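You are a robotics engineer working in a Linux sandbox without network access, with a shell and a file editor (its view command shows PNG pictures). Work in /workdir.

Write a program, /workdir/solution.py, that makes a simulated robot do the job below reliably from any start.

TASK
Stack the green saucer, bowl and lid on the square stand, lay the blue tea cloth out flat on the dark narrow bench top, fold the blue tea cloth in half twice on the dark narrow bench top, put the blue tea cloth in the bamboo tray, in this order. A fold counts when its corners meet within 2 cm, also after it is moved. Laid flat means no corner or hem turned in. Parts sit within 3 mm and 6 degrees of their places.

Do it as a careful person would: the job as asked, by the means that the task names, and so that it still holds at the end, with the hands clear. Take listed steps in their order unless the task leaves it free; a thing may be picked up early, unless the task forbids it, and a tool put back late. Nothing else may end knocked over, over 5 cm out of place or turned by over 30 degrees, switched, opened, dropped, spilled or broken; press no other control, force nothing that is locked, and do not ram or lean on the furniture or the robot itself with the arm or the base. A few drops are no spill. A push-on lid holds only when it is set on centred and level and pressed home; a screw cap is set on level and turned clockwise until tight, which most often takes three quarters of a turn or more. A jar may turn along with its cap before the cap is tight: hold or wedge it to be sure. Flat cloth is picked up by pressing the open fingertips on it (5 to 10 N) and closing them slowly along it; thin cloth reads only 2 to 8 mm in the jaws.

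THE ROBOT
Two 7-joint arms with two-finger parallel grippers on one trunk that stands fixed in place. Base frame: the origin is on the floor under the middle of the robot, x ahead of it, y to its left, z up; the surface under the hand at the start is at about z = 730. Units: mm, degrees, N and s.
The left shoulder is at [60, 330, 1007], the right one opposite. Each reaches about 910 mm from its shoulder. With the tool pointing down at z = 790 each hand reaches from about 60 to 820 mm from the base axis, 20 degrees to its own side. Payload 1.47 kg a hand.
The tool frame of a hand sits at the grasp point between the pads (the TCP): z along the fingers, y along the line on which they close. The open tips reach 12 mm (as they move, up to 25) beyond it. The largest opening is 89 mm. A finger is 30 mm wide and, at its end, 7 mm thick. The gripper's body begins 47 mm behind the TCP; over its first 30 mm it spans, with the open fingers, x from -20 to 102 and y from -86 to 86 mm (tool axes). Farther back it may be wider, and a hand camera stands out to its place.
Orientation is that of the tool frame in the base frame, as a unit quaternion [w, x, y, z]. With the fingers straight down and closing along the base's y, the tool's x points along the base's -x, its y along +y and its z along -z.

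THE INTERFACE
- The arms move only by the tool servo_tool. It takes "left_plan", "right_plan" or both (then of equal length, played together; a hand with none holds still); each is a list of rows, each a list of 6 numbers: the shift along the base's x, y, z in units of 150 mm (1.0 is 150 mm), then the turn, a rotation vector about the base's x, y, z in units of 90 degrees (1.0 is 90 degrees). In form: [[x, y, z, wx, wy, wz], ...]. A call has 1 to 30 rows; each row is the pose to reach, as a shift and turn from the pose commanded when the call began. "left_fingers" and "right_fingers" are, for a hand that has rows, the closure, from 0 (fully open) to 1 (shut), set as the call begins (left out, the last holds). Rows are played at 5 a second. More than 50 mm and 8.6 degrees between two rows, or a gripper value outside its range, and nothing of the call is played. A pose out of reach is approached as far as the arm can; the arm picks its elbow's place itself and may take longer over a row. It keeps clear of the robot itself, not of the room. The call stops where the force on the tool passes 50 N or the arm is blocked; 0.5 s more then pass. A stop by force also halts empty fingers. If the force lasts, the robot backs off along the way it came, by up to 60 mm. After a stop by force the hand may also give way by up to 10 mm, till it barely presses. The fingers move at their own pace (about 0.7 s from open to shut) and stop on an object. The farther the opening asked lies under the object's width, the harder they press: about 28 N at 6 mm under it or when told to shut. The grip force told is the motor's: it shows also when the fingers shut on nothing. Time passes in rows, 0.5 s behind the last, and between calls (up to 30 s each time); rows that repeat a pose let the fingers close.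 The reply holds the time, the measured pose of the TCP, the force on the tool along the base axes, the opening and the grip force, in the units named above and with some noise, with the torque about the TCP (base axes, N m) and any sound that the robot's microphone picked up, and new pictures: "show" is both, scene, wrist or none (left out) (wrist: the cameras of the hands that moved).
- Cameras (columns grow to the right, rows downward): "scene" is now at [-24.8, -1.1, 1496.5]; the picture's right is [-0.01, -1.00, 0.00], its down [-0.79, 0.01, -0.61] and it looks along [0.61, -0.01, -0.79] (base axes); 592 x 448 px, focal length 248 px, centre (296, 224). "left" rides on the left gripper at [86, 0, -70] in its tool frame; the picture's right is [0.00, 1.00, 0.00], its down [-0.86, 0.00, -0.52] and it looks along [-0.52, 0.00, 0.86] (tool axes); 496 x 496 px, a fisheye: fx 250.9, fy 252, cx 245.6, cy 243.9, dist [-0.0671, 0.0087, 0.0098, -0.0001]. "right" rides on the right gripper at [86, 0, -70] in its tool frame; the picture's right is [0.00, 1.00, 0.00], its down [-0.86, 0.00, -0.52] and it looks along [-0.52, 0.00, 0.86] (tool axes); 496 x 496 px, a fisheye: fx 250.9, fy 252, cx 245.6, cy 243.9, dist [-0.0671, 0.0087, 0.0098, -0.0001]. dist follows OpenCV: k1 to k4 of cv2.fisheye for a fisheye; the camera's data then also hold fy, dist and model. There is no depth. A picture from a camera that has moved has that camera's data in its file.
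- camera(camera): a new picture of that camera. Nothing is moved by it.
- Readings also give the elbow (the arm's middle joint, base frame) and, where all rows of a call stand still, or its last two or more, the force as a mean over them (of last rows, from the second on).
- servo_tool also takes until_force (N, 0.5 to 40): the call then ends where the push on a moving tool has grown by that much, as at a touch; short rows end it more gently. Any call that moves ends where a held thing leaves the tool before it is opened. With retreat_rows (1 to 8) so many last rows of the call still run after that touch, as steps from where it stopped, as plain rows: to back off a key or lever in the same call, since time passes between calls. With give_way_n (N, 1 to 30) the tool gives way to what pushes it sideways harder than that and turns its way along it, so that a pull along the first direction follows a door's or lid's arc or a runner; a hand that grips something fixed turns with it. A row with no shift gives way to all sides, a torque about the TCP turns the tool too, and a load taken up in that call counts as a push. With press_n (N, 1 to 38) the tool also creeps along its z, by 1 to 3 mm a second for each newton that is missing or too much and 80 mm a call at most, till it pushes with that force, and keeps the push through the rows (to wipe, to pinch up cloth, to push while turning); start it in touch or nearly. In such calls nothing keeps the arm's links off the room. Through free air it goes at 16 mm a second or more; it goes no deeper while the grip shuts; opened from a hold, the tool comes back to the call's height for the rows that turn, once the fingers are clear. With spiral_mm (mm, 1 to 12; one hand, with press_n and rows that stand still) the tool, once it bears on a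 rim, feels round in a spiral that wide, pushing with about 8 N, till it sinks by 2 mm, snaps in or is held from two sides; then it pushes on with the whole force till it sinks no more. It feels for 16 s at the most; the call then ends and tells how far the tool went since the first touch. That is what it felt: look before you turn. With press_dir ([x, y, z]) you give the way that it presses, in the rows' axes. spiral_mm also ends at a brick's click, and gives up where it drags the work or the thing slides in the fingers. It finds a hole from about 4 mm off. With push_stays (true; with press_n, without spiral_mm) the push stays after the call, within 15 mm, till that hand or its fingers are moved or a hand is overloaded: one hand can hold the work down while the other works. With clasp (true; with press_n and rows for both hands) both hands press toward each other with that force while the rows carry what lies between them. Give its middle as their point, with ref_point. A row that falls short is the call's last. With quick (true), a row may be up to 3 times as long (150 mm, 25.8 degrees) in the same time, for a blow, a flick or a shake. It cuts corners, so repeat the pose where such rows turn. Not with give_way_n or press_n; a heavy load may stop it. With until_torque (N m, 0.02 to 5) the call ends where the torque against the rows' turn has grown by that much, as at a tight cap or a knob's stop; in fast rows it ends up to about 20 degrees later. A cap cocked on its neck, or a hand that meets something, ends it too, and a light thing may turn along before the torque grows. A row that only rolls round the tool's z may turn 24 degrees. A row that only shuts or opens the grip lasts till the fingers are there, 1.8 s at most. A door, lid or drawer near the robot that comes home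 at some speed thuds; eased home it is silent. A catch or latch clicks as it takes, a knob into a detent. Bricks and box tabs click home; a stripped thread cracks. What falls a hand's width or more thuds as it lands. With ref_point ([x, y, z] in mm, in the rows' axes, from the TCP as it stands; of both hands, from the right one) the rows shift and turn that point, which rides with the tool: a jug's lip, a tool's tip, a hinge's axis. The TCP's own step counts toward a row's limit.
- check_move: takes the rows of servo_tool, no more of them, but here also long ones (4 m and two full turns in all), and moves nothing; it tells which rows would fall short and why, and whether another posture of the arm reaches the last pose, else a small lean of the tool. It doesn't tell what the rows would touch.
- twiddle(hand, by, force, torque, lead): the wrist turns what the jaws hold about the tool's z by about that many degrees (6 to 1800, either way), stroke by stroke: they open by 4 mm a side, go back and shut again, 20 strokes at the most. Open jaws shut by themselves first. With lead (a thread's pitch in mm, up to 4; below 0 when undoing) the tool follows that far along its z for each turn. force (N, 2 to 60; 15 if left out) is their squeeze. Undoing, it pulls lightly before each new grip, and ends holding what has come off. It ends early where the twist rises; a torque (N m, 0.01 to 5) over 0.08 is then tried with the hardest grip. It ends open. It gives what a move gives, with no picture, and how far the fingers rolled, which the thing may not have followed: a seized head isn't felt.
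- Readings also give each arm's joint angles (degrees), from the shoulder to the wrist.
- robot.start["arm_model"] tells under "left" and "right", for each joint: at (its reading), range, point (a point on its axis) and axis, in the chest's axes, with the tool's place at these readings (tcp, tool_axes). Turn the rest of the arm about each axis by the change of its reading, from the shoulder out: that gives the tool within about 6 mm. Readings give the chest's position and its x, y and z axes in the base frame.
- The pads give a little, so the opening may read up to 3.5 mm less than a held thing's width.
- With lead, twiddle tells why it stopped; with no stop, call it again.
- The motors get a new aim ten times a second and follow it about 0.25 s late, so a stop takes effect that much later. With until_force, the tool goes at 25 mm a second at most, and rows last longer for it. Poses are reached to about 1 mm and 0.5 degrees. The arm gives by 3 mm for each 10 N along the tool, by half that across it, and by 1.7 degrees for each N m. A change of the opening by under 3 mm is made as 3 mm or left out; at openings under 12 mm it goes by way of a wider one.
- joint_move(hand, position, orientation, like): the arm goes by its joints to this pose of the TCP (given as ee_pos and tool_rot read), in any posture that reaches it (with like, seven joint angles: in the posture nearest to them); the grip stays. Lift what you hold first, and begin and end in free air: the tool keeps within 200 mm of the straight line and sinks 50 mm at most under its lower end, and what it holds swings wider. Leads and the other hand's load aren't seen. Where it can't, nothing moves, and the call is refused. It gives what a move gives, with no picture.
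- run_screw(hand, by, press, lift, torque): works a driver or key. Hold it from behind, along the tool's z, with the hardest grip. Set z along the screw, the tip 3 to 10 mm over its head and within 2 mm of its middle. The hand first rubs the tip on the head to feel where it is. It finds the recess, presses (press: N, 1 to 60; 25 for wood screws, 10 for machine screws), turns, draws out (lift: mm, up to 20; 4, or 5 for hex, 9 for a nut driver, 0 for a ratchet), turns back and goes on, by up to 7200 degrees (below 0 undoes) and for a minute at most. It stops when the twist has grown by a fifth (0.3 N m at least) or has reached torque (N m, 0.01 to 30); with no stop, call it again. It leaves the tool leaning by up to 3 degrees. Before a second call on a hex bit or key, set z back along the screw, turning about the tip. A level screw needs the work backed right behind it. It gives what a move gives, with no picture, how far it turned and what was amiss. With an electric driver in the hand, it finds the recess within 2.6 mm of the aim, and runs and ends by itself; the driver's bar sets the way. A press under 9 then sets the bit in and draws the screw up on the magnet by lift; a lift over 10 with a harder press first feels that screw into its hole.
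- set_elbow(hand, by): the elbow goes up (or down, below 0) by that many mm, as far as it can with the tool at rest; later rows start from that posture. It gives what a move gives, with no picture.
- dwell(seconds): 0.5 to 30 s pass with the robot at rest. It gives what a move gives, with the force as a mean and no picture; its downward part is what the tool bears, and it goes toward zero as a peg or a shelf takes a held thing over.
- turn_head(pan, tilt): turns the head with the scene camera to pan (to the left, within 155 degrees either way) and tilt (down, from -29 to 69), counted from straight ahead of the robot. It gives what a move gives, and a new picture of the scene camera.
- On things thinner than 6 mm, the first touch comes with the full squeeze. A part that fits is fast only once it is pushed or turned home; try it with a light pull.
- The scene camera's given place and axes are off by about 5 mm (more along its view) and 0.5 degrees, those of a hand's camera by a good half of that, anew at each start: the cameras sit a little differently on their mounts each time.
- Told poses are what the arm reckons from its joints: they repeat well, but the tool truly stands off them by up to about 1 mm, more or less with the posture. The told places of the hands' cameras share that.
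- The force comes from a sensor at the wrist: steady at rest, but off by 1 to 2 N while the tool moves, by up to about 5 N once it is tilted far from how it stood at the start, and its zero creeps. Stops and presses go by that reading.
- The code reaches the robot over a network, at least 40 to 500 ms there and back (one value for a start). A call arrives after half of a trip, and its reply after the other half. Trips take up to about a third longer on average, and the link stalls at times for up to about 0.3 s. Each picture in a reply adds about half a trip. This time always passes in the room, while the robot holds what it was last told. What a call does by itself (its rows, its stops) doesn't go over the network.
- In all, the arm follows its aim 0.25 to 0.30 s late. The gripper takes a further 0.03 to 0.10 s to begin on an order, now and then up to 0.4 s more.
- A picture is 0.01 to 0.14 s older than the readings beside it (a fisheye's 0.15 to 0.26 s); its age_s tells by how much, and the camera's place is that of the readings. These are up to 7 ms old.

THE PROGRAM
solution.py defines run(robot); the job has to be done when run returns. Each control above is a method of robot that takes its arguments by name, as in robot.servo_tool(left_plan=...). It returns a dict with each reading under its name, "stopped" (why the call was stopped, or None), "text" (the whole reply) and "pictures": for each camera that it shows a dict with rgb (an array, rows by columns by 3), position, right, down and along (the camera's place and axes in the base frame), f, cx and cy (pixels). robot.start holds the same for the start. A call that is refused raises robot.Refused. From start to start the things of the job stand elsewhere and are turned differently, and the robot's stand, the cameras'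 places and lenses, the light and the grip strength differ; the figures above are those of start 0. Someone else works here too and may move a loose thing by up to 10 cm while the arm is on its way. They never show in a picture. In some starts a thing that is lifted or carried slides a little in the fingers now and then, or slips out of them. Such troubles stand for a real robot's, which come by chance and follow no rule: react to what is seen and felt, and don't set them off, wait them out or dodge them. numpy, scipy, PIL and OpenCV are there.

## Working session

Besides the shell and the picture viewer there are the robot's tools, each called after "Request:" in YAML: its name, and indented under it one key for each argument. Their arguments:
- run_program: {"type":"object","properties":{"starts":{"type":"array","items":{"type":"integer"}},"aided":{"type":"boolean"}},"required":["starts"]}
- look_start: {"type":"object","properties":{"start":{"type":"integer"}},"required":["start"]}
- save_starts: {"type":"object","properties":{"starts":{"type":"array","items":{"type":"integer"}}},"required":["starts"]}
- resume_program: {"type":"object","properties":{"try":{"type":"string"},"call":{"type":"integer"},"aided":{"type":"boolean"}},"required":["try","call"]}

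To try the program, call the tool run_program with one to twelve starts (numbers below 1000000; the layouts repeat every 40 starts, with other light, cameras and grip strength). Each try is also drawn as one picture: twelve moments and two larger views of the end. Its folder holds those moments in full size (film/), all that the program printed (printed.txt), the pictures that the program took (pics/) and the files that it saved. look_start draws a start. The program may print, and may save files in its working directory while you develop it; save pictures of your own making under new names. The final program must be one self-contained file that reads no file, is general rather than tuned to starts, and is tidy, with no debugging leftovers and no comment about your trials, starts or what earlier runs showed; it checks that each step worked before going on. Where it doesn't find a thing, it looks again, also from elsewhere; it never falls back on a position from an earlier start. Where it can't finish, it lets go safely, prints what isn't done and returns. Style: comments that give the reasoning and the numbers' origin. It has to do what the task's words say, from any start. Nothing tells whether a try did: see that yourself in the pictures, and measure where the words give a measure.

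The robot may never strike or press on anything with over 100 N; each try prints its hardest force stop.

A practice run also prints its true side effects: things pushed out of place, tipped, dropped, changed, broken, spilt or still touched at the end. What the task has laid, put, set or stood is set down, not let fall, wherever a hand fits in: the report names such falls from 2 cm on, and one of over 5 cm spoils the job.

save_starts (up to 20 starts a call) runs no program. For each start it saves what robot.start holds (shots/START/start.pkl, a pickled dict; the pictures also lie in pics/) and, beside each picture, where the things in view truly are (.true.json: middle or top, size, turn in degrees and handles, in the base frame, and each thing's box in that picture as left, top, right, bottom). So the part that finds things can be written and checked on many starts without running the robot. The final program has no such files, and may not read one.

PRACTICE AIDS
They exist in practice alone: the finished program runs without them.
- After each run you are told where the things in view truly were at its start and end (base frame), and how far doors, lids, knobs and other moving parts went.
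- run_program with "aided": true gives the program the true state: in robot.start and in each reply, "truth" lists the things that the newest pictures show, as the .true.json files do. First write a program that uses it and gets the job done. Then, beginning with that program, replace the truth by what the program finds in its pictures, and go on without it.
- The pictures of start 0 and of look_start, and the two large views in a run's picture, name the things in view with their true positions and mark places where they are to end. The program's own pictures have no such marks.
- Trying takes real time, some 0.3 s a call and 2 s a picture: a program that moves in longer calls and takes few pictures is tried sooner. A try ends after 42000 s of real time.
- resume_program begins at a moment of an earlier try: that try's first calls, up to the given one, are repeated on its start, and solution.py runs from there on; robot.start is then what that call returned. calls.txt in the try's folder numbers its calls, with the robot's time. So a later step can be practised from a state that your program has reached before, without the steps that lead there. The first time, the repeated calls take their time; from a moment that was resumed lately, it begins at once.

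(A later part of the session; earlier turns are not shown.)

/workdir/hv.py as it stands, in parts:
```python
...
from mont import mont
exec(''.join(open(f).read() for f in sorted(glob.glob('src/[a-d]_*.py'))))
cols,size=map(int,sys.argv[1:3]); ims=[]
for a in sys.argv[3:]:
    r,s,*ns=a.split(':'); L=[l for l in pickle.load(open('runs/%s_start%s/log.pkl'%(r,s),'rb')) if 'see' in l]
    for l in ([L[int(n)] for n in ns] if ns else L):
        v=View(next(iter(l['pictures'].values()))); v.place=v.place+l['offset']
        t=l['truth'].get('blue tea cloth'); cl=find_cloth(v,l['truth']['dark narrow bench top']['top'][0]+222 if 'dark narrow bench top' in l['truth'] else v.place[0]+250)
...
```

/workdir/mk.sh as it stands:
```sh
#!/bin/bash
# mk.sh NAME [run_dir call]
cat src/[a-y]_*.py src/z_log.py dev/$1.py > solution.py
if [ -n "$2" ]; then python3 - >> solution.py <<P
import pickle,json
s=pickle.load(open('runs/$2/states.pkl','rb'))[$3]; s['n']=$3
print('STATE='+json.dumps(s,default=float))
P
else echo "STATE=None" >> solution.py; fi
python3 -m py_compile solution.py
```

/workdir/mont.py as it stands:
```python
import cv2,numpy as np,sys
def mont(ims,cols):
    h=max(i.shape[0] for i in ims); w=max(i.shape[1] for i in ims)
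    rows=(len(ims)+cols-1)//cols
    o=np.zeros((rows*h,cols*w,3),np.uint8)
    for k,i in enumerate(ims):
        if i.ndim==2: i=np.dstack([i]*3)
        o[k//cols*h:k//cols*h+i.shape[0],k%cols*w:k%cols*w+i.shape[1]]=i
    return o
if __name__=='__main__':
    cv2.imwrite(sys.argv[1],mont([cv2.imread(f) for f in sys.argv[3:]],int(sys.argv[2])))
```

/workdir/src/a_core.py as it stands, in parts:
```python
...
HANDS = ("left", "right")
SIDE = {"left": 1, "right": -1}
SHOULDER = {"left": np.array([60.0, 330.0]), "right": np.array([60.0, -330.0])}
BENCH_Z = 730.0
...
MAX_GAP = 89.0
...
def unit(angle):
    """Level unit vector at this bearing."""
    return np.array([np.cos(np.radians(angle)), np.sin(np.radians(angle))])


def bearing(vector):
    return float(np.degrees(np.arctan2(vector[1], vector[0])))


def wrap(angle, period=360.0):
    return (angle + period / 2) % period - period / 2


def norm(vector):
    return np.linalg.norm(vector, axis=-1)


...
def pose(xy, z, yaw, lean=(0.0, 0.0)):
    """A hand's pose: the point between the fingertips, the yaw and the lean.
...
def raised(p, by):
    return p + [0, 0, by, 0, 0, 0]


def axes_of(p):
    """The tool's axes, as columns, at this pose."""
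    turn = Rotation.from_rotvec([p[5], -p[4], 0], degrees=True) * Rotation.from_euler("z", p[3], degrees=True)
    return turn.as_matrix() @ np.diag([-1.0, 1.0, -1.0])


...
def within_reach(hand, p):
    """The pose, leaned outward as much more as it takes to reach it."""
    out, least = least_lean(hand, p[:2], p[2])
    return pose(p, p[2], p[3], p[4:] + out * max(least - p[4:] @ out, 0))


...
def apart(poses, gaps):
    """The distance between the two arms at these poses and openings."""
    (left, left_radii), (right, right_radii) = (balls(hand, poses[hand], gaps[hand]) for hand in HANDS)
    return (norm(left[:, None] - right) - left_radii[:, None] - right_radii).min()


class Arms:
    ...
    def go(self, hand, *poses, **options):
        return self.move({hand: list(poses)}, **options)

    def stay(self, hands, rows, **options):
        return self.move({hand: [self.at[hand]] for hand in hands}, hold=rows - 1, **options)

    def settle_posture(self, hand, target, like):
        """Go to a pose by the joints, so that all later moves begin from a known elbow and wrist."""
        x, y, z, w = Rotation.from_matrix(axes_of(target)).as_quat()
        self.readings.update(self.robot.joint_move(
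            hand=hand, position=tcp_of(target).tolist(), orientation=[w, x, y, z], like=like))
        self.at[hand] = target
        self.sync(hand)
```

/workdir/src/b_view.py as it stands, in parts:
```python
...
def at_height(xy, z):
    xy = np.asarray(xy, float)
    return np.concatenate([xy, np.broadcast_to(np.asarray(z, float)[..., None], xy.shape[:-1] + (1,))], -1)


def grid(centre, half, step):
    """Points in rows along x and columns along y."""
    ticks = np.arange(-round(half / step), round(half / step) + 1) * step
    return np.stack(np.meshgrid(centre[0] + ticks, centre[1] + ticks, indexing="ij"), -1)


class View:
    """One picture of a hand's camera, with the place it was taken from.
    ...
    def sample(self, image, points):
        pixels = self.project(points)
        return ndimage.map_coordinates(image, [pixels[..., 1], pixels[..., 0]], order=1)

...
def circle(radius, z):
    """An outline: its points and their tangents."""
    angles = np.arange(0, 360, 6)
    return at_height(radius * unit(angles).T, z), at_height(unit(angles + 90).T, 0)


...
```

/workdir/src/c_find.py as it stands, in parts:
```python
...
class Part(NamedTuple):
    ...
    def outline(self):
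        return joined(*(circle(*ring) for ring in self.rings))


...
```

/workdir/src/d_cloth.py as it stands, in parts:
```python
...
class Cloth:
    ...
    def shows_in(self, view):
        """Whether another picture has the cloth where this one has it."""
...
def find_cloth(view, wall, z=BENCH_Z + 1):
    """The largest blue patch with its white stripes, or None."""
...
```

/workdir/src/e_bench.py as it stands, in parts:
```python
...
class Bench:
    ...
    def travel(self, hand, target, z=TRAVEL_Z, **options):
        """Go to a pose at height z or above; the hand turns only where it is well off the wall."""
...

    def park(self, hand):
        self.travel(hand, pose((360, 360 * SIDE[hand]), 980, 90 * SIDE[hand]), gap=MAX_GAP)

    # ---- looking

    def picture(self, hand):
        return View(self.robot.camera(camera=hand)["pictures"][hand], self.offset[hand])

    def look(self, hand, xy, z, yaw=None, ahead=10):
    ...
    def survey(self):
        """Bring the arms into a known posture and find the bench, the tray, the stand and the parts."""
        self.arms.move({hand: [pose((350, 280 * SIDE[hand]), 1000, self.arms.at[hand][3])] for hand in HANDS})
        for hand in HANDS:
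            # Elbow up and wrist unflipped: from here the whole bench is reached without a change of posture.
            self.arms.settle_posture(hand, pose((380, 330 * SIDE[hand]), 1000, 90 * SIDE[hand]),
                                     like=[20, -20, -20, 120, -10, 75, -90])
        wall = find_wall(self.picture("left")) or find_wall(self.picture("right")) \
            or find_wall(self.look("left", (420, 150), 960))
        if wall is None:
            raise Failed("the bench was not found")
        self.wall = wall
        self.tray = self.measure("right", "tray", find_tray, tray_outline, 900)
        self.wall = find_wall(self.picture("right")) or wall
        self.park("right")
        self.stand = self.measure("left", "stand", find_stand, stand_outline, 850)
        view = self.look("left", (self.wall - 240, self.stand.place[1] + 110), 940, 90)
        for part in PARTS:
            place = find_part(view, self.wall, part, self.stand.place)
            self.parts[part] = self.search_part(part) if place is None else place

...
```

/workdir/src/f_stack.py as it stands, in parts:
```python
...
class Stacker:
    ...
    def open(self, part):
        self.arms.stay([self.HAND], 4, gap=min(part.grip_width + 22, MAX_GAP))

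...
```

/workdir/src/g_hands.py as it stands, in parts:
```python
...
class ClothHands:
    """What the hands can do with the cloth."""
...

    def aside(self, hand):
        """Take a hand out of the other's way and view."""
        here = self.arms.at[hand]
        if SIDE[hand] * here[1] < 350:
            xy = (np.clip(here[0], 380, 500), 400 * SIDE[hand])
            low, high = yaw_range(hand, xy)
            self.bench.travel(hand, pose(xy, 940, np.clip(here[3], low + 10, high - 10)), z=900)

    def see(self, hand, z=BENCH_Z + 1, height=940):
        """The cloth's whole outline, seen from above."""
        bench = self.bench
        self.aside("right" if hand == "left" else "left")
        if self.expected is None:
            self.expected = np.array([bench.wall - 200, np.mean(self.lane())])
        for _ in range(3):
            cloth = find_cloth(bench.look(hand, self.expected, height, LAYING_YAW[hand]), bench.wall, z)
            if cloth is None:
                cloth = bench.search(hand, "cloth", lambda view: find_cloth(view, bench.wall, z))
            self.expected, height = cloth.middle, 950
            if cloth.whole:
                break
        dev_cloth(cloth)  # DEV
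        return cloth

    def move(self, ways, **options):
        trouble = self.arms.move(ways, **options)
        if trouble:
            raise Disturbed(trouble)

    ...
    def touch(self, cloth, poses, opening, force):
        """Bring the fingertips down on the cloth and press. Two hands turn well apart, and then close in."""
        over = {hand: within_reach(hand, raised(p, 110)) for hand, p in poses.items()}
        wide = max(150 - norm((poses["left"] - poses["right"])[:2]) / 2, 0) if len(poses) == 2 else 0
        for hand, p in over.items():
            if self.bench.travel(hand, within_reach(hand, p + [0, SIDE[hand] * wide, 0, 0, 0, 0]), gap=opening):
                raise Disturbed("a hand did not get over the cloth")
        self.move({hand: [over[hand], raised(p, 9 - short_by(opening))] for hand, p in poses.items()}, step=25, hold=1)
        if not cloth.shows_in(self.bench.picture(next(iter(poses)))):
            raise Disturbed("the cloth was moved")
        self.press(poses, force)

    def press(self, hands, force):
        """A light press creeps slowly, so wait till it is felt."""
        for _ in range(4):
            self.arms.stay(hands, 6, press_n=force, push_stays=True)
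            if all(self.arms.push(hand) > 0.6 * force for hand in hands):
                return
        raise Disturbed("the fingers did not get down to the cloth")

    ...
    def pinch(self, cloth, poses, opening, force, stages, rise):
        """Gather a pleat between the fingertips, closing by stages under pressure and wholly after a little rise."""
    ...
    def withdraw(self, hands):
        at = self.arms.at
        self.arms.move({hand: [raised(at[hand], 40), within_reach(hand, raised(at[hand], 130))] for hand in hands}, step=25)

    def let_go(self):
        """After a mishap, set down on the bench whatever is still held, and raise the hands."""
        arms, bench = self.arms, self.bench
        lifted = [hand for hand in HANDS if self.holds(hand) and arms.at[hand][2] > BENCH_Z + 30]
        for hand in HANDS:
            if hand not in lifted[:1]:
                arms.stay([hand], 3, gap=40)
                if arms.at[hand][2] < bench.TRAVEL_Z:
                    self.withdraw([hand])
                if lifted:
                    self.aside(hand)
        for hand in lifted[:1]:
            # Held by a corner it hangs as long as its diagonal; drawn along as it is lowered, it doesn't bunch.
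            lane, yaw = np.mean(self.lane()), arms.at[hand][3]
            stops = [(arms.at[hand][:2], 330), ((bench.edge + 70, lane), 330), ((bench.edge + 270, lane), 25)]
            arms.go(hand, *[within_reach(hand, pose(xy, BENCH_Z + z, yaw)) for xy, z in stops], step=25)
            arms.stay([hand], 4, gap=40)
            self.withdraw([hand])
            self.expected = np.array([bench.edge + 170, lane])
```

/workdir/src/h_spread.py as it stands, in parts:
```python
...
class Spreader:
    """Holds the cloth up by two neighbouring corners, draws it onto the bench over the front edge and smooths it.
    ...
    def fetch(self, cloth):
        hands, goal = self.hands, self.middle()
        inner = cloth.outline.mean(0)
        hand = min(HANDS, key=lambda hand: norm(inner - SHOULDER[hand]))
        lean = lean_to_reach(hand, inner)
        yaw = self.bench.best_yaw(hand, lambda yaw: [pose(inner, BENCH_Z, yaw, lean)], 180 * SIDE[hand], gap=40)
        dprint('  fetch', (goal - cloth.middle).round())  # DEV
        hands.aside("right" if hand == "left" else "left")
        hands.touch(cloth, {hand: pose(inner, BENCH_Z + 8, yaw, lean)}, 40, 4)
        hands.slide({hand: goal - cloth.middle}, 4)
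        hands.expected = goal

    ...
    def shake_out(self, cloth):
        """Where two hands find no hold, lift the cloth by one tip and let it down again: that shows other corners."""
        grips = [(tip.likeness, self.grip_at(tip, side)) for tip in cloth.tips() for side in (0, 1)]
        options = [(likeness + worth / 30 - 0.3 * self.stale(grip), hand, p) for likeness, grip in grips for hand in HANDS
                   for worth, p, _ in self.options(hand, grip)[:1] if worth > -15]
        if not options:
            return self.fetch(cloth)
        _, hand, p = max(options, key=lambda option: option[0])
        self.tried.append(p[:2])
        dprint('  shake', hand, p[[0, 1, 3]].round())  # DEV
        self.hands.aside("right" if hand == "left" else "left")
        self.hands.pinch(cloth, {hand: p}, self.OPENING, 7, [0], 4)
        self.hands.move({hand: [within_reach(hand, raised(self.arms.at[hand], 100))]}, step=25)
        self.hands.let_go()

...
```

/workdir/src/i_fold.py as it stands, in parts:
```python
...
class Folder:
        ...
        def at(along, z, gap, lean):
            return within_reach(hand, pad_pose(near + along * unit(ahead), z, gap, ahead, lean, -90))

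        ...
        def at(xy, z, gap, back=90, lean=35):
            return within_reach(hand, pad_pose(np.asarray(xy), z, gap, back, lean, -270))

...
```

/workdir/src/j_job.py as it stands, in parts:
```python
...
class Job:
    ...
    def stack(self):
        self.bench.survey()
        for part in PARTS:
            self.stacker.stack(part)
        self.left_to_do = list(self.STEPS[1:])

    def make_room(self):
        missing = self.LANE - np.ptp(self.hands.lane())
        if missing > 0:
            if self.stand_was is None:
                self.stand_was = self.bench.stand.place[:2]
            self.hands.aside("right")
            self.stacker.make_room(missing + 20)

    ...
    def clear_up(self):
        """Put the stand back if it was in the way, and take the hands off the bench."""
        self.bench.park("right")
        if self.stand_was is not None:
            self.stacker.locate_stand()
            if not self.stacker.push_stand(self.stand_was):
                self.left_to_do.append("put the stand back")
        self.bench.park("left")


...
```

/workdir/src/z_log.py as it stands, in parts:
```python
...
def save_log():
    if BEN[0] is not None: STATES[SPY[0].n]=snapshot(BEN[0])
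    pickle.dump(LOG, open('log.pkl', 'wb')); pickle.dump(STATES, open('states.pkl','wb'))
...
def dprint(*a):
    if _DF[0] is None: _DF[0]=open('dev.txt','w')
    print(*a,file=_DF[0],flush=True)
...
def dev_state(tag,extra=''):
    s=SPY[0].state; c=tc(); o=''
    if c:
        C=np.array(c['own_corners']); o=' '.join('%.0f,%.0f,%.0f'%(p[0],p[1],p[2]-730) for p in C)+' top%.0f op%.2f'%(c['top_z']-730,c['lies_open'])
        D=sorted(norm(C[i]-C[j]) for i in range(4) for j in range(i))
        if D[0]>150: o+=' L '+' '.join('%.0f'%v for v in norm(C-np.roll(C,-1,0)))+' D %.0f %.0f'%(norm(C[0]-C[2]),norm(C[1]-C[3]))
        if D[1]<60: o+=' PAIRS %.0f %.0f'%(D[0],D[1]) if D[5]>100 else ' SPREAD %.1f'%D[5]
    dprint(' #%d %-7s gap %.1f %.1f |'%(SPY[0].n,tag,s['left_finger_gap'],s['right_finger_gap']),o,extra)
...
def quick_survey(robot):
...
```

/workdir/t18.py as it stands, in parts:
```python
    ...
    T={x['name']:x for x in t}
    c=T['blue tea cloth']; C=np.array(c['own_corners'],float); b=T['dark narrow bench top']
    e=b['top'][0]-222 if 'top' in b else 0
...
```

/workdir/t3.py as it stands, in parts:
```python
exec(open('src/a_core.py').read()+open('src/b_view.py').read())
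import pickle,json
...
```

```bash
cd /workdir && python3 - <<'E'
import re
p='src/a_core.py'; s=open(p).read()
s=s.replace('''    def settle_posture(self, hand, target, like):
        """Go to a pose by the joints, so that all later moves begin from a known elbow and wrist."""
        x, y, z, w = Rotation.from_matrix(axes_of(target)).as_quat()
''','''    def twisted(self, hand):
        """Whether the upper arm has rolled far: left to itself, the elbow wanders till a joint meets its end."""
        return abs(self.readings[hand + "_joint angles"][2]) > 70

    def settle_posture(self, hand, target):
        """Go to a pose by the joints, with the elbow up and the wrist unflipped: from there the whole bench is reached."""
        like = [20, -20, -20, 120, -10, 75, float(SIDE[hand] * target[3] - 180)]
        x, y, z, w = Rotation.from_matrix(axes_of(target)).as_quat()
''')
open(p,'w').write(s)
p='src/e_bench.py'; s=open(p).read()
s=s.replace('''    def park(self, hand):
        self.travel(hand, pose((360, 360 * SIDE[hand]), 980, 90 * SIDE[hand]), gap=MAX_GAP)
''','''    def park(self, hand):
        """Take a hand out of the other's way and view."""
        here = self.arms.at[hand]
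        rest = pose((400, 380 * SIDE[hand]), 970, SIDE[hand] * np.clip(SIDE[hand] * here[3], 60, 300))
        if norm((here - rest)[:3]) > 5:
            self.travel(hand, rest, z=900)
            self.arms.settle_posture(hand, rest)
''')
s=s.replace('''            # Elbow up and wrist unflipped: from here the whole bench is reached without a change of posture.
            self.arms.settle_posture(hand, pose((380, 330 * SIDE[hand]), 1000, 90 * SIDE[hand]),
                                     like=[20, -20, -20, 120, -10, 75, -90])
''','''            self.arms.settle_posture(hand, pose((380, 330 * SIDE[hand]), 1000, 90 * SIDE[hand]))
''')
open(p,'w').write(s)
p='src/g_hands.py'; s=open(p).read()
a=s.index('    def aside(self, hand):'); b=s.index('    def see(')
s=s[:a]+s[b:]
s=s.replace('''        self.aside("right" if hand == "left" else "left")
        if self.expected''','''        bench.park(OTHER[hand])
        if self.arms.twisted(hand):
            bench.park(hand)
        if self.expected''')
s=s.replace('self.aside(hand)','bench.park(hand)')
s=s.replace("if not cloth.shows_in(self.bench.picture(next(iter(poses)))):","if cloth is not None and not cloth.shows_in(self.bench.picture(next(iter(poses)))):")
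open(p,'w').write(s)
p='src/h_spread.py'; s=open(p).read()
s=s.replace('self.hands.aside("right" if hand == "left" else "left")','self.bench.park(OTHER[hand])').replace('hands.aside("right" if hand == "left" else "left")','self.bench.park(OTHER[hand])')
open(p,'w').write(s)
p='src/j_job.py'; s=open(p).read()
s=s.replace('self.hands.aside("right")','self.bench.park("right")')
open(p,'w').write(s)
p='src/a_core.py'; s=open(p).read()
s=s.replace('SIDE = {"left": 1, "right": -1}\n','OTHER = {"left": "right", "right": "left"}\nSIDE = {"left": 1, "right": -1}\n')
open(p,'w').write(s)
E
grep -n "aside\|park(" src/*.py
cat >> src/z_log.py <<'E'
import os as _os
STARTNO=int(_os.getcwd().split('start')[-1]) if 'start' in _os.getcwd() else 0
E
cat > dev/n2.py <<'E'
def hem_grip(cloth,direction,flap=38):
    c=cloth.outline.mean(0); n=len(cloth.outline)
    i=np.argmin([abs(wrap(bearing(p-c)-direction)) for p in cloth.outline])
    t=cloth.outline[(i+25)%n]-cloth.outline[(i-25)%n]; out=bearing(t)-90
    return cloth.outline[i]-flap*unit(out),wrap(out)
def trail(H,S,cloth,variant):
    B=H.bench; A=B.arms; hand='right'
    place,out=hem_grip(cloth,-35)
    B.park('left')
    p=within_reach(hand,pose(place,BENCH_Z,-270+out))
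    dprint('grip',p)
    H.pinch(None,{hand:p},36,7,[0],4)
    lane=np.mean(H.lane()); e=B.edge
    def P(x,z,yaw=-270): return within_reach(hand,pose((e+x,lane),BENCH_Z+z,yaw))
    H.move({hand:[within_reach(hand,raised(A.at[hand],150)),P(150,310)]},step=25,hold=3)
    dev_state('hang')
    if variant=='edge':
        H.move({hand:[P(-15,300)]},step=25,hold=3)
        H.move({hand:[P(-15,190),P(90,125),P(230,60),P(260,20)]},step=20,hold=1)
    else:
        H.move({hand:[P(300,290)]},step=25,hold=3)
        H.move({hand:[P(300,250),P(240,180),P(160,100),P(60,40),P(30,20)]},step=20,hold=1)
    A.stay([hand],4,gap=30); H.withdraw([hand])
    H.expected=np.array([e+160,lane])
def run(robot):
    robot,B=quick_survey(robot)
    try:
        H=ClothHands(B); S=Spreader(H)
        cloth=H.see('left')
        trail(H,S,cloth,['bench','edge'][STARTNO//40])
        cloth=H.see('left')
    except (Failed,Disturbed) as e: dprint('FAILED',e)
    finally: save_log()
E
./mk.sh n2
```

```text
src/e_bench.py:62:    def park(self, hand):
src/e_bench.py:134:        self.park("right")
src/g_hands.py:47:        bench.park(OTHER[hand])
src/g_hands.py:49:            bench.park(hand)
src/g_hands.py:134:                    bench.park(hand)
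src/h_spread.py:86:        self.bench.park(OTHER[hand])
src/h_spread.py:205:        self.bench.park(OTHER[hand])
src/j_job.py:28:            self.bench.park("right")
src/j_job.py:52:        self.bench.park("right")
src/j_job.py:57:        self.bench.park("left")
```

Request:
run_program:
  starts: [6,7,8,12,46,47,48,52]
  aided: true

```text
start 6: the program ran to its end; ended at 95 s after 43 calls; force stops 0; side effects: none; picture: runs/065_start6/film.png
truly, at the start (base frame, mm): square brewing stand middle [621.0, 270.0, 737.0], turned 74.0 degrees; green saucer middle [609.0, 428.0, 739.0], turned 171.0 degrees; brewing bowl middle [466.0, 370.0, 753.0], turned -72.0 degrees; brewing bowl lid middle [477.0, 158.0, 743.0], turned -143.0 degrees; blue tea cloth middle [649.0, 62.0, 751.0], its own corners [[614.0, 22.0, 731.0], [609.0, 139.0, 731.0], [636.0, 106.0, 773.0], [679.0, -36.0, 731.0]], 25% lying open; dark narrow bench top top [624.0, -265.0, 730.0], turned -90.0 degrees; cloth tray top [600.0, -255.0, 735.0], turned -90.0 degrees; bamboo tray middle [600.0, -255.0, 739.0], turned -90.0 degrees
truly, at the end (base frame, mm): square brewing stand middle [621.0, 270.0, 737.0], turned 74.0 degrees; green saucer middle [609.0, 428.0, 739.0], turned 171.0 degrees; brewing bowl middle [466.0, 370.0, 753.0], turned -72.0 degrees; brewing bowl lid middle [477.0, 158.0, 743.0], turned -143.0 degrees; blue tea cloth middle [524.0, 30.0, 738.0], its own corners [[650.0, -49.0, 731.0], [577.0, 51.0, 731.0], [537.0, 62.0, 738.0], [449.0, -41.0, 731.0]], 45% lying open; dark narrow bench top top [624.0, -265.0, 730.0], turned -90.0 degrees; cloth tray top [600.0, -255.0, 735.0], turned -90.0 degrees; upper lantern storey middle [510.0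, -455.0, 750.0], turned -90.0 degrees; lantern floor middle [510.0, -555.0, 745.0], turned -90.0 degrees; bamboo tray middle [600.0, -255.0, 739.0], turned -90.0 degrees; large lantern roof middle [635.0, -500.0, 753.0], turned -90.0 degrees; frog finial middle [500.0, -670.0, 746.0], turned -90.0 degrees; finished pagoda lantern middle [777.0, -530.0, 869.0], turned -90.0 degrees

start 7: the program ran to its end; ended at 82 s after 43 calls; force stops 0; side effects: none; picture: runs/065_start7/film.png
truly, at the start (base frame, mm): square brewing stand middle [561.0, 273.0, 737.0], turned 167.0 degrees; green saucer middle [544.0, 406.0, 739.0], turned 86.0 degrees; brewing bowl middle [437.0, 424.0, 753.0], turned 61.0 degrees; brewing bowl lid middle [374.0, 246.0, 743.0], turned 68.0 degrees; blue tea cloth middle [604.0, 49.0, 749.0], its own corners [[589.0, 2.0, 731.0], [595.0, 115.0, 731.0], [607.0, 71.0, 773.0], [619.0, -70.0, 731.0]], 24% lying open; dark narrow bench top top [524.0, -265.0, 730.0], turned -90.0 degrees; cloth tray top [500.0, -255.0, 735.0], turned -90.0 degrees; bamboo tray middle [500.0, -255.0, 739.0], turned -90.0 degrees
truly, at the end (base frame, mm): square brewing stand middle [561.0, 273.0, 737.0], turned 167.0 degrees; green saucer middle [544.0, 406.0, 739.0], turned 86.0 degrees; brewing bowl middle [437.0, 424.0, 753.0], turned 61.0 degrees; brewing bowl lid middle [374.0, 246.0, 743.0], turned 68.0 degrees; blue tea cloth middle [435.0, 4.0, 737.0], its own corners [[579.0, -69.0, 731.0], [532.0, 111.0, 731.0], [290.0, 13.0, 733.0], [488.0, 12.0, 754.0]], 54% lying open; dark narrow bench top top [524.0, -265.0, 730.0], turned -90.0 degrees; cloth tray top [500.0, -255.0, 735.0], turned -90.0 degrees; upper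 lantern storey middle [410.0, -455.0, 750.0], turned -90.0 degrees; lantern floor middle [410.0, -555.0, 745.0], turned -90.0 degrees; bamboo tray middle [500.0, -255.0, 739.0], turned -90.0 degrees; large lantern roof middle [535.0, -500.0, 753.0], turned -90.0 degrees; finished pagoda lantern middle [678.0, -530.0, 869.0], turned -90.0 degrees; frog finial middle [400.0, -670.0, 746.0], turned -90.0 degrees; lantern plinth middle [540.0, -680.0, 748.0], turned -90.0 degrees

start 8: the program ran to its end; ended at 91 s after 43 calls; force stops 0; side effects: none; picture: runs/065_start8/film.png
truly, at the start (base frame, mm): square brewing stand middle [477.0, 238.0, 737.0], turned 65.0 degrees; green saucer middle [620.0, 374.0, 739.0], turned 11.0 degrees; brewing bowl middle [379.0, 415.0, 753.0], turned -63.0 degrees; brewing bowl lid middle [335.0, 225.0, 743.0], turned -44.0 degrees; blue tea cloth middle [535.0, -15.0, 750.0], its own corners [[518.0, -64.0, 735.0], [502.0, 53.0, 732.0], [539.0, 30.0, 781.0], [559.0, -119.0, 731.0]], 24% lying open; dark narrow bench top top [524.0, -265.0, 730.0], turned -90.0 degrees; cloth tray top [500.0, -255.0, 735.0], turned -90.0 degrees; bamboo tray middle [500.0, -255.0, 739.0], turned -90.0 degrees; upper lantern storey middle [410.0, -455.0, 750.0], turned -90.0 degrees; lotus bud middle [427.0, 712.0, 796.0], turned -90.0 degrees
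truly, at the end (base frame, mm): square brewing stand middle [477.0, 238.0, 737.0], turned 65.0 degrees; green saucer middle [620.0, 374.0, 739.0], turned 11.0 degrees; brewing bowl middle [379.0, 415.0, 753.0], turned -63.0 degrees; brewing bowl lid middle [335.0, 225.0, 743.0], turned -44.0 degrees; blue tea cloth middle [431.0, 6.0, 737.0], its own corners [[574.0, -49.0, 731.0], [494.0, 5.0, 731.0], [314.0, 120.0, 731.0], [428.0, 7.0, 750.0]], 48% lying open; dark narrow bench top top [524.0, -265.0, 730.0], turned -90.0 degrees; cloth tray top [500.0, -255.0, 735.0], turned -90.0 degrees; upper lantern storey middle [410.0, -455.0, 750.0], turned -90.0 degrees; lantern floor middle [410.0, -555.0, 745.0], turned -90.0 degrees; bamboo tray middle [500.0, -255.0, 739.0], turned -90.0 degrees; large lantern roof middle [535.0, -500.0, 753.0], turned -90.0 degrees; finished pagoda lantern middle [677.0, -530.0, 869.0], turned -90.0 degrees; frog finial middle [400.0, -670.0, 746.0], turned -90.0 degrees; lantern plinth middle [539.0, -680.0, 748.0], turned -90.0 degrees

start 12: the program ran to its end; ended at 90 s after 43 calls; force stops 0; side effects: none; picture: runs/065_start12/film.png
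truly, at the start (base frame, mm): square brewing stand middle [628.0, 218.0, 737.0], turned 102.0 degrees; green saucer middle [614.0, 388.0, 739.0], turned 115.0 degrees; brewing bowl middle [482.0, 377.0, 753.0], turned 146.0 degrees; brewing bowl lid middle [466.0, 239.0, 743.0], turned 166.0 degrees; blue tea cloth middle [634.0, 11.0, 747.0], its own corners [[591.0, -41.0, 731.0], [603.0, 75.0, 731.0], [698.0, -14.0, 760.0], [655.0, -121.0, 731.0]], 31% lying open; dark narrow bench top top [624.0, -265.0, 730.0], turned -90.0 degrees; cloth tray top [600.0, -255.0, 735.0], turned -90.0 degrees; bamboo tray middle [600.0, -255.0, 739.0], turned -90.0 degrees; upper lantern storey middle [510.0, -455.0, 750.0], turned -90.0 degrees
truly, at the end (base frame, mm): square brewing stand middle [628.0, 218.0, 737.0], turned 102.0 degrees; green saucer middle [614.0, 388.0, 739.0], turned 115.0 degrees; brewing bowl middle [482.0, 377.0, 753.0], turned 146.0 degrees; brewing bowl lid middle [466.0, 239.0, 743.0], turned 166.0 degrees; blue tea cloth middle [534.0, -8.0, 740.0], its own corners [[651.0, -79.0, 731.0], [602.0, -10.0, 733.0], [544.0, 58.0, 731.0], [506.0, -64.0, 733.0]], 43% lying open; dark narrow bench top top [624.0, -265.0, 730.0], turned -90.0 degrees; cloth tray top [600.0, -255.0, 735.0], turned -90.0 degrees; upper lantern storey middle [510.0, -455.0, 750.0], turned -90.0 degrees; lantern floor middle [510.0, -555.0, 745.0], turned -90.0 degrees; bamboo tray middle [600.0, -255.0, 739.0], turned -90.0 degrees; large lantern roof middle [635.0, -500.0, 753.0], turned -90.0 degrees; frog finial middle [500.0, -670.0, 746.0], turned -90.0 degrees; finished pagoda lantern middle [778.0, -530.0, 869.0], turned -90.0 degrees

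start 46: the program ran to its end; ended at 72 s after 34 calls; force stops 0; side effects: tea cloth is still touched; picture: runs/065_start46/film.png
truly, at the start (base frame, mm): square brewing stand middle [621.0, 270.0, 737.0], turned 74.0 degrees; green saucer middle [609.0, 428.0, 739.0], turned 171.0 degrees; brewing bowl middle [466.0, 370.0, 753.0], turned -72.0 degrees; brewing bowl lid middle [477.0, 158.0, 743.0], turned -143.0 degrees; blue tea cloth middle [649.0, 62.0, 751.0], its own corners [[614.0, 23.0, 731.0], [609.0, 139.0, 731.0], [636.0, 106.0, 773.0], [679.0, -36.0, 731.0]], 25% lying open; dark narrow bench top top [624.0, -265.0, 730.0], turned -90.0 degrees; cloth tray top [600.0, -255.0, 735.0], turned -90.0 degrees; bamboo tray middle [600.0, -255.0, 739.0], turned -90.0 degrees; lotus bud middle [527.0, 713.0, 796.0], turned -90.0 degrees; small pink petal middle [388.0, 697.0, 769.0], turned 0.0 degrees; upper lantern storey middle [510.0, -455.0, 750.0], turned -90.0 degrees
truly, at the end (base frame, mm): square brewing stand middle [621.0, 270.0, 737.0], turned 74.0 degrees; green saucer middle [609.0, 428.0, 739.0], turned 171.0 degrees; brewing bowl middle [466.0, 370.0, 753.0], turned -72.0 degrees; brewing bowl lid middle [477.0, 158.0, 743.0], turned -143.0 degrees; blue tea cloth middle [658.0, 63.0, 745.0], its own corners [[613.0, 23.0, 731.0], [606.0, 140.0, 732.0], [756.0, 152.0, 731.0], [678.0, -40.0, 731.0]], 36% lying open; cloth tray top [600.0, -255.0, 735.0], turned -90.0 degrees; bamboo tray middle [600.0, -255.0, 739.0], turned -90.0 degrees; small pink petal middle [388.0, 697.0, 769.0], turned 0.0 degrees; lotus bud middle [527.0, 713.0, 796.0], turned -90.0 degrees; small pink petal middle [458.0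, 731.0, 769.0], turned 0.0 degrees; small pink petal middle [388.0, 765.0, 769.0], turned 0.0 degrees

start 47: the program ran to its end; ended at 92 s after 43 calls; force stops 0; side effects: none; picture: runs/065_start47/film.png
truly, at the start (base frame, mm): square brewing stand middle [561.0, 273.0, 737.0], turned 167.0 degrees; green saucer middle [544.0, 406.0, 739.0], turned 86.0 degrees; brewing bowl middle [437.0, 424.0, 753.0], turned 61.0 degrees; brewing bowl lid middle [374.0, 246.0, 743.0], turned 68.0 degrees; blue tea cloth middle [604.0, 49.0, 749.0], its own corners [[589.0, 2.0, 731.0], [595.0, 115.0, 731.0], [607.0, 71.0, 773.0], [619.0, -70.0, 731.0]], 24% lying open; dark narrow bench top top [524.0, -265.0, 730.0], turned -90.0 degrees; cloth tray top [500.0, -255.0, 735.0], turned -90.0 degrees; bamboo tray middle [500.0, -255.0, 739.0], turned -90.0 degrees; upper lantern storey middle [410.0, -455.0, 750.0], turned -90.0 degrees; large lantern roof middle [535.0, -500.0, 753.0], turned -90.0 degrees; lotus bud middle [427.0, 713.0, 796.0], turned -90.0 degrees
truly, at the end (base frame, mm): square brewing stand middle [561.0, 273.0, 737.0], turned 167.0 degrees; green saucer middle [544.0, 406.0, 739.0], turned 86.0 degrees; brewing bowl middle [437.0, 424.0, 753.0], turned 61.0 degrees; brewing bowl lid middle [374.0, 246.0, 743.0], turned 68.0 degrees; blue tea cloth middle [457.0, 27.0, 739.0], its own corners [[318.0, -9.0, 731.0], [334.0, 80.0, 732.0], [496.0, 89.0, 749.0], [487.0, -8.0, 731.0]], 38% lying open; dark narrow bench top top [524.0, -265.0, 730.0], turned -90.0 degrees; cloth tray top [500.0, -255.0, 735.0], turned -90.0 degrees; upper lantern storey middle [410.0, -455.0, 750.0], turned -90.0 degrees; lantern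 floor middle [410.0, -555.0, 745.0], turned -90.0 degrees; bamboo tray middle [500.0, -255.0, 739.0], turned -90.0 degrees; large lantern roof middle [535.0, -500.0, 753.0], turned -90.0 degrees; finished pagoda lantern middle [678.0, -530.0, 869.0], turned -90.0 degrees; frog finial middle [400.0, -670.0, 746.0], turned -90.0 degrees; lantern plinth middle [540.0, -680.0, 748.0], turned -90.0 degrees

start 48: the program ran to its end; ended at 91 s after 43 calls; force stops 0; side effects: none; picture: runs/065_start48/film.png
truly, at the start (base frame, mm): square brewing stand middle [477.0, 239.0, 737.0], turned 65.0 degrees; green saucer middle [620.0, 374.0, 739.0], turned 11.0 degrees; brewing bowl middle [379.0, 416.0, 753.0], turned -63.0 degrees; brewing bowl lid middle [335.0, 225.0, 743.0], turned -44.0 degrees; blue tea cloth middle [535.0, -14.0, 750.0], its own corners [[518.0, -64.0, 735.0], [502.0, 53.0, 732.0], [539.0, 30.0, 781.0], [559.0, -119.0, 731.0]], 24% lying open; dark narrow bench top top [524.0, -265.0, 730.0], turned -90.0 degrees; cloth tray top [500.0, -255.0, 735.0], turned -90.0 degrees; bamboo tray middle [500.0, -255.0, 739.0], turned -90.0 degrees; upper lantern storey middle [410.0, -455.0, 750.0], turned -90.0 degrees
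truly, at the end (base frame, mm): square brewing stand middle [477.0, 239.0, 737.0], turned 65.0 degrees; green saucer middle [620.0, 374.0, 739.0], turned 11.0 degrees; brewing bowl middle [379.0, 416.0, 753.0], turned -63.0 degrees; brewing bowl lid middle [335.0, 225.0, 743.0], turned -44.0 degrees; blue tea cloth middle [444.0, 10.0, 737.0], its own corners [[314.0, -77.0, 735.0], [315.0, 43.0, 732.0], [493.0, 84.0, 733.0], [468.0, -15.0, 731.0]], 37% lying open; dark narrow bench top top [524.0, -265.0, 730.0], turned -90.0 degrees; cloth tray top [500.0, -255.0, 735.0], turned -90.0 degrees; upper lantern storey middle [410.0, -455.0, 750.0], turned -90.0 degrees; lantern floor middle [410.0, -555.0, 745.0], turned -90.0 degrees; bamboo tray middle [500.0, -255.0, 739.0], turned -90.0 degrees; large lantern roof middle [535.0, -500.0, 753.0], turned -90.0 degrees; finished pagoda lantern middle [678.0, -530.0, 869.0], turned -90.0 degrees; frog finial middle [400.0, -670.0, 746.0], turned -90.0 degrees; lantern plinth middle [540.0, -680.0, 748.0], turned -90.0 degrees

start 52: the program ran to its end; ended at 100 s after 43 calls; force stops 0; side effects: none; picture: runs/065_start52/film.png
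truly, at the start (base frame, mm): square brewing stand middle [628.0, 218.0, 737.0], turned 102.0 degrees; green saucer middle [614.0, 388.0, 739.0], turned 115.0 degrees; brewing bowl middle [482.0, 377.0, 753.0], turned 146.0 degrees; brewing bowl lid middle [466.0, 239.0, 743.0], turned 166.0 degrees; blue tea cloth middle [634.0, 11.0, 747.0], its own corners [[591.0, -41.0, 731.0], [603.0, 75.0, 731.0], [698.0, -14.0, 760.0], [655.0, -121.0, 731.0]], 31% lying open; dark narrow bench top top [624.0, -265.0, 730.0], turned -90.0 degrees; cloth tray top [600.0, -255.0, 735.0], turned -90.0 degrees; bamboo tray middle [600.0, -255.0, 739.0], turned -90.0 degrees; upper lantern storey middle [510.0, -455.0, 750.0], turned -90.0 degrees
truly, at the end (base frame, mm): square brewing stand middle [628.0, 218.0, 737.0], turned 102.0 degrees; green saucer middle [614.0, 388.0, 739.0], turned 115.0 degrees; brewing bowl middle [482.0, 377.0, 753.0], turned 146.0 degrees; brewing bowl lid middle [466.0, 239.0, 743.0], turned 166.0 degrees; blue tea cloth middle [565.0, -1.0, 737.0], its own corners [[444.0, -110.0, 731.0], [422.0, 56.0, 732.0], [566.0, 62.0, 731.0], [710.0, -75.0, 731.0]], 57% lying open; dark narrow bench top top [624.0, -265.0, 730.0], turned -90.0 degrees; cloth tray top [600.0, -255.0, 735.0], turned -90.0 degrees; upper lantern storey middle [510.0, -455.0, 750.0], turned -90.0 degrees; lantern floor middle [510.0, -555.0, 745.0], turned -90.0 degrees; bamboo tray middle [600.0, -255.0, 739.0], turned -90.0 degrees; large lantern roof middle [635.0, -500.0, 753.0], turned -90.0 degrees; frog finial middle [500.0, -670.0, 746.0], turned -90.0 degrees; finished pagoda lantern middle [778.0, -530.0, 869.0], turned -90.0 degrees
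```

```bash
cd /workdir && python3 hv.py 4 330 065:6:1 065:7:1 065:8:1 065:12:1 065:47:1 065:48:1 065:52:1 065:12:0; grep -h hang runs/065*/dev.txt | cut -c1-120
```

```text
 #35 hang    gap 88.9 1.9 | 556,-69,77 534,50,52 575,48,174 604,-29,248 top318 op0.14 
 #35 hang    gap 88.8 2.4 | 460,-34,86 453,69,84 401,88,295 482,-20,229 top331 op0.13 
 #35 hang    gap 89.0 1.9 | 398,-27,48 442,33,59 428,45,224 513,-8,189 top324 op0.13 
 #35 hang    gap 88.8 2.0 | 570,-50,74 542,62,66 612,57,201 609,-4,251 top318 op0.16 
 #35 hang    gap 88.9 1.6 | 565,-38,77 503,52,41 584,5,202 542,-49,289 top322 op0.14 
 #35 hang    gap 88.8 2.0 | 441,-44,30 495,56,93 418,21,290 436,44,139 top334 op0.13 
 #35 hang    gap 89.0 2.9 | 427,-63,61 429,26,60 447,85,247 501,6,224 top329 op0.14 
```

View /workdir/v/a.png

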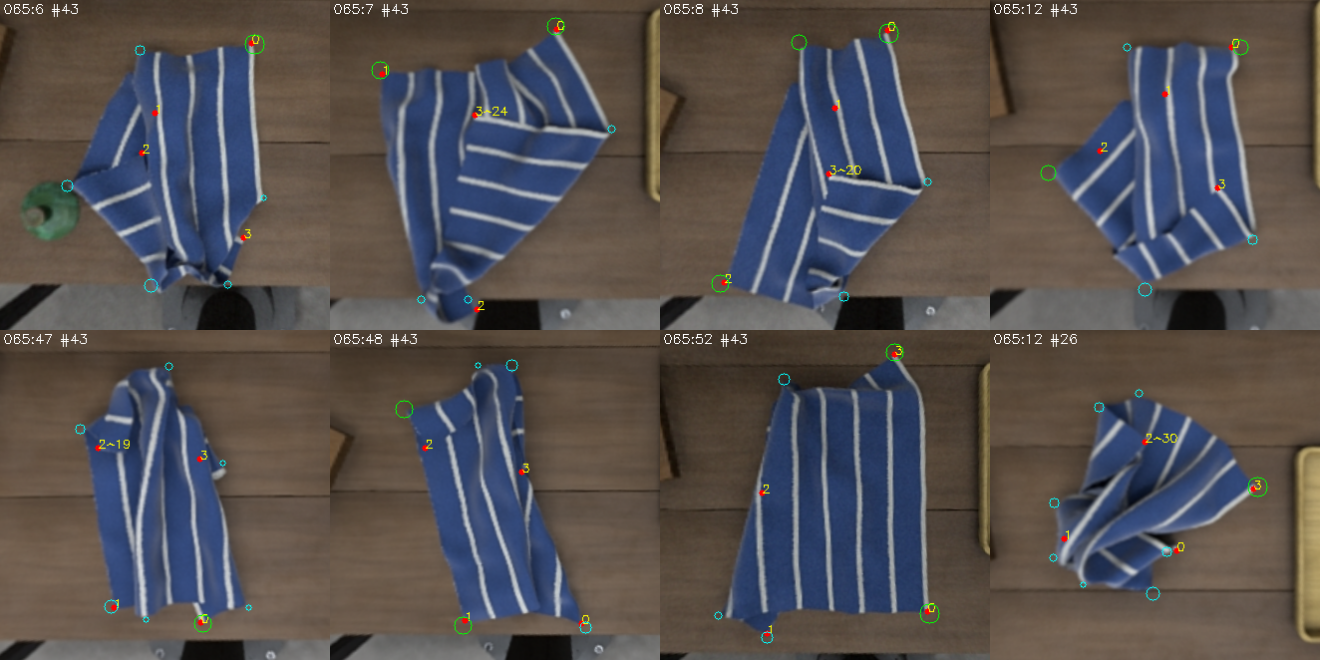

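```bash
cd /workdir && cat > hg.py <<'E'
# hg.py cols size half run:start:look ... : top views with a mm grid
import sys,pickle,cv2,numpy as np,glob
from mont import mont
exec(''.join(open(f).read() for f in sorted(glob.glob('src/[a-d]_*.py'))))
def load(a):
    r,s,n=a.split(':'); l=[l for l in pickle.load(open('runs/%s_start%s/log.pkl'%(r,s),'rb')) if 'see' in l][int(n)]
    v=View(next(iter(l['pictures'].values()))); v.place=v.place+l['offset']
    return l,v,find_cloth(v,l['truth']['dark narrow bench top']['top'][0]+222 if 'dark narrow bench top' in l['truth'] else v.place[0]+250)
def top(v,c,half,size):
    g=at_height(grid(c,half,2*half/size),731)[::-1,::-1]
    im=np.stack([v.sample(v.rgb[...,k],g) for k in(2,1,0)],-1).clip(0,255).astype(np.uint8).copy()
    return im,lambda p:tuple(int(x) for x in ((c[1]+half-p[1])*size/2/half,(c[0]+half-p[0])*size/2/half))
if __name__=='__main__':
    cols,size,half=map(int,sys.argv[1:4]); ims=[]
    for a in sys.argv[4:]:
        l,v,cl=load(a); c=cl.middle; im,px=top(v,c,half,size)
        for x in range(int(c[0]-half)//20*20,int(c[0]+half),20):
            cv2.putText(im,str(x),(2,px((x,0))[1]+3),0,.33,(0,255,255),1)
            for y in range(int(c[1]-half)//20*20,int(c[1]+half),20):
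                cv2.circle(im,px((x,y)),1,(0,255,255),-1); cv2.putText(im,str(y),(px((x,y))[0]-8,size-3),0,.3,(0,255,255),1)
        for i,p in enumerate(np.array(l['truth']['blue tea cloth']['own_corners'],float)):
            q=v.place+(p-v.place)*(731-v.place[2])/(p[2]-v.place[2]); cv2.circle(im,px(q),3,(0,0,255),-1); cv2.putText(im,str(i),px(q),0,.5,(0,0,255),2)
        ims.append(cv2.resize(im,(size,size)))
    cv2.imwrite('v/a.png',mont(ims,cols))
E
python3 hg.py 2 520 125 065:6:0 065:7:0 065:8:0 065:12:0
```

```text
(no output)
```

View /workdir/v/a.png

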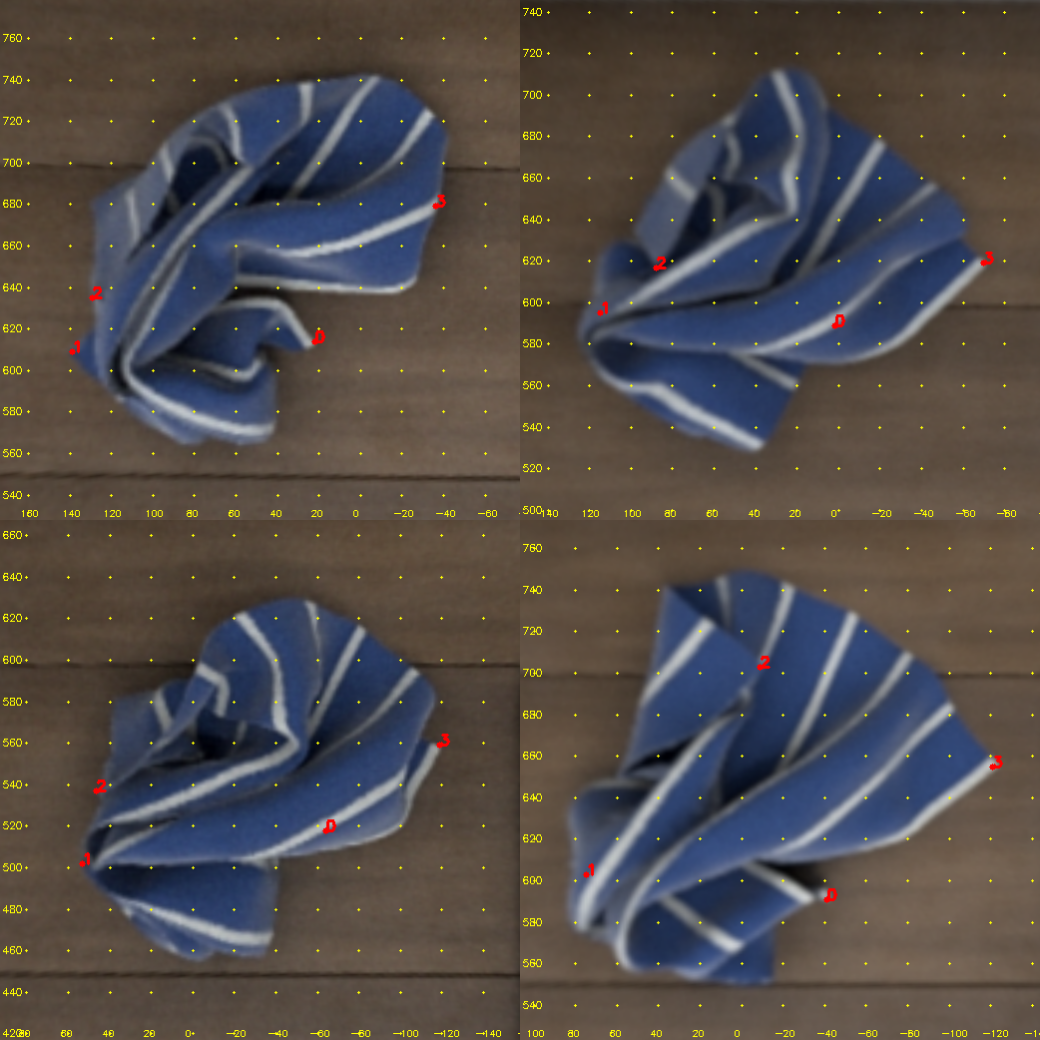

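```bash
cd /workdir && cat > dev/n3.py <<'E'
PTS={6:((680,-18),(715,60)),7:((630,-42),(685,20)),8:((568,-97),(605,-25)),12:((655,-98),(715,-35))}
def run(robot):
    robot,B=quick_survey(robot)
    try:
        H=ClothHands(B); S=Spreader(H); A=B.arms
        cloth=H.see('left')
        a,b=(np.array(p,float) for p in PTS[STARTNO%40]); d=bearing(b-a)
        poses={'left':within_reach('left',pose(b,BENCH_Z+5,270+d-90,-22*unit(d))),'right':within_reach('right',pose(a,BENCH_Z+5,-270+d-90,22*unit(d)))}
        dprint(poses,apart(poses,dict.fromkeys(HANDS,0)))
        H.touch(None,poses,0,2)
        H.press(['right'],8)
        B.picture('left'); dev_state('down')
        L0=norm(b-a)
        for k,(span,share,lean) in enumerate(((L0+40,.3,12),(L0+80,.6,0),(200,.8,0),(235,1,0))):
            e=d+share*(min(90,d+25)-d)
            p=within_reach('left',pose(a+span*unit(e),A.at['left'][2],270+e-90,-lean*unit(e)))
            t=A.go('left',p,step=5,press_n=2,push_stays=True)
            B.picture('left'); dev_state('slid',str(t)+' F '+str(A.readings['left_contact_force'])+str(A.at['left']))
        H.withdraw(HANDS)
        cloth=H.see('left')
    except (Failed,Disturbed) as e: dprint('FAILED',e)
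    finally: save_log()
E
./mk.sh n3
```

```text
(no output)
```

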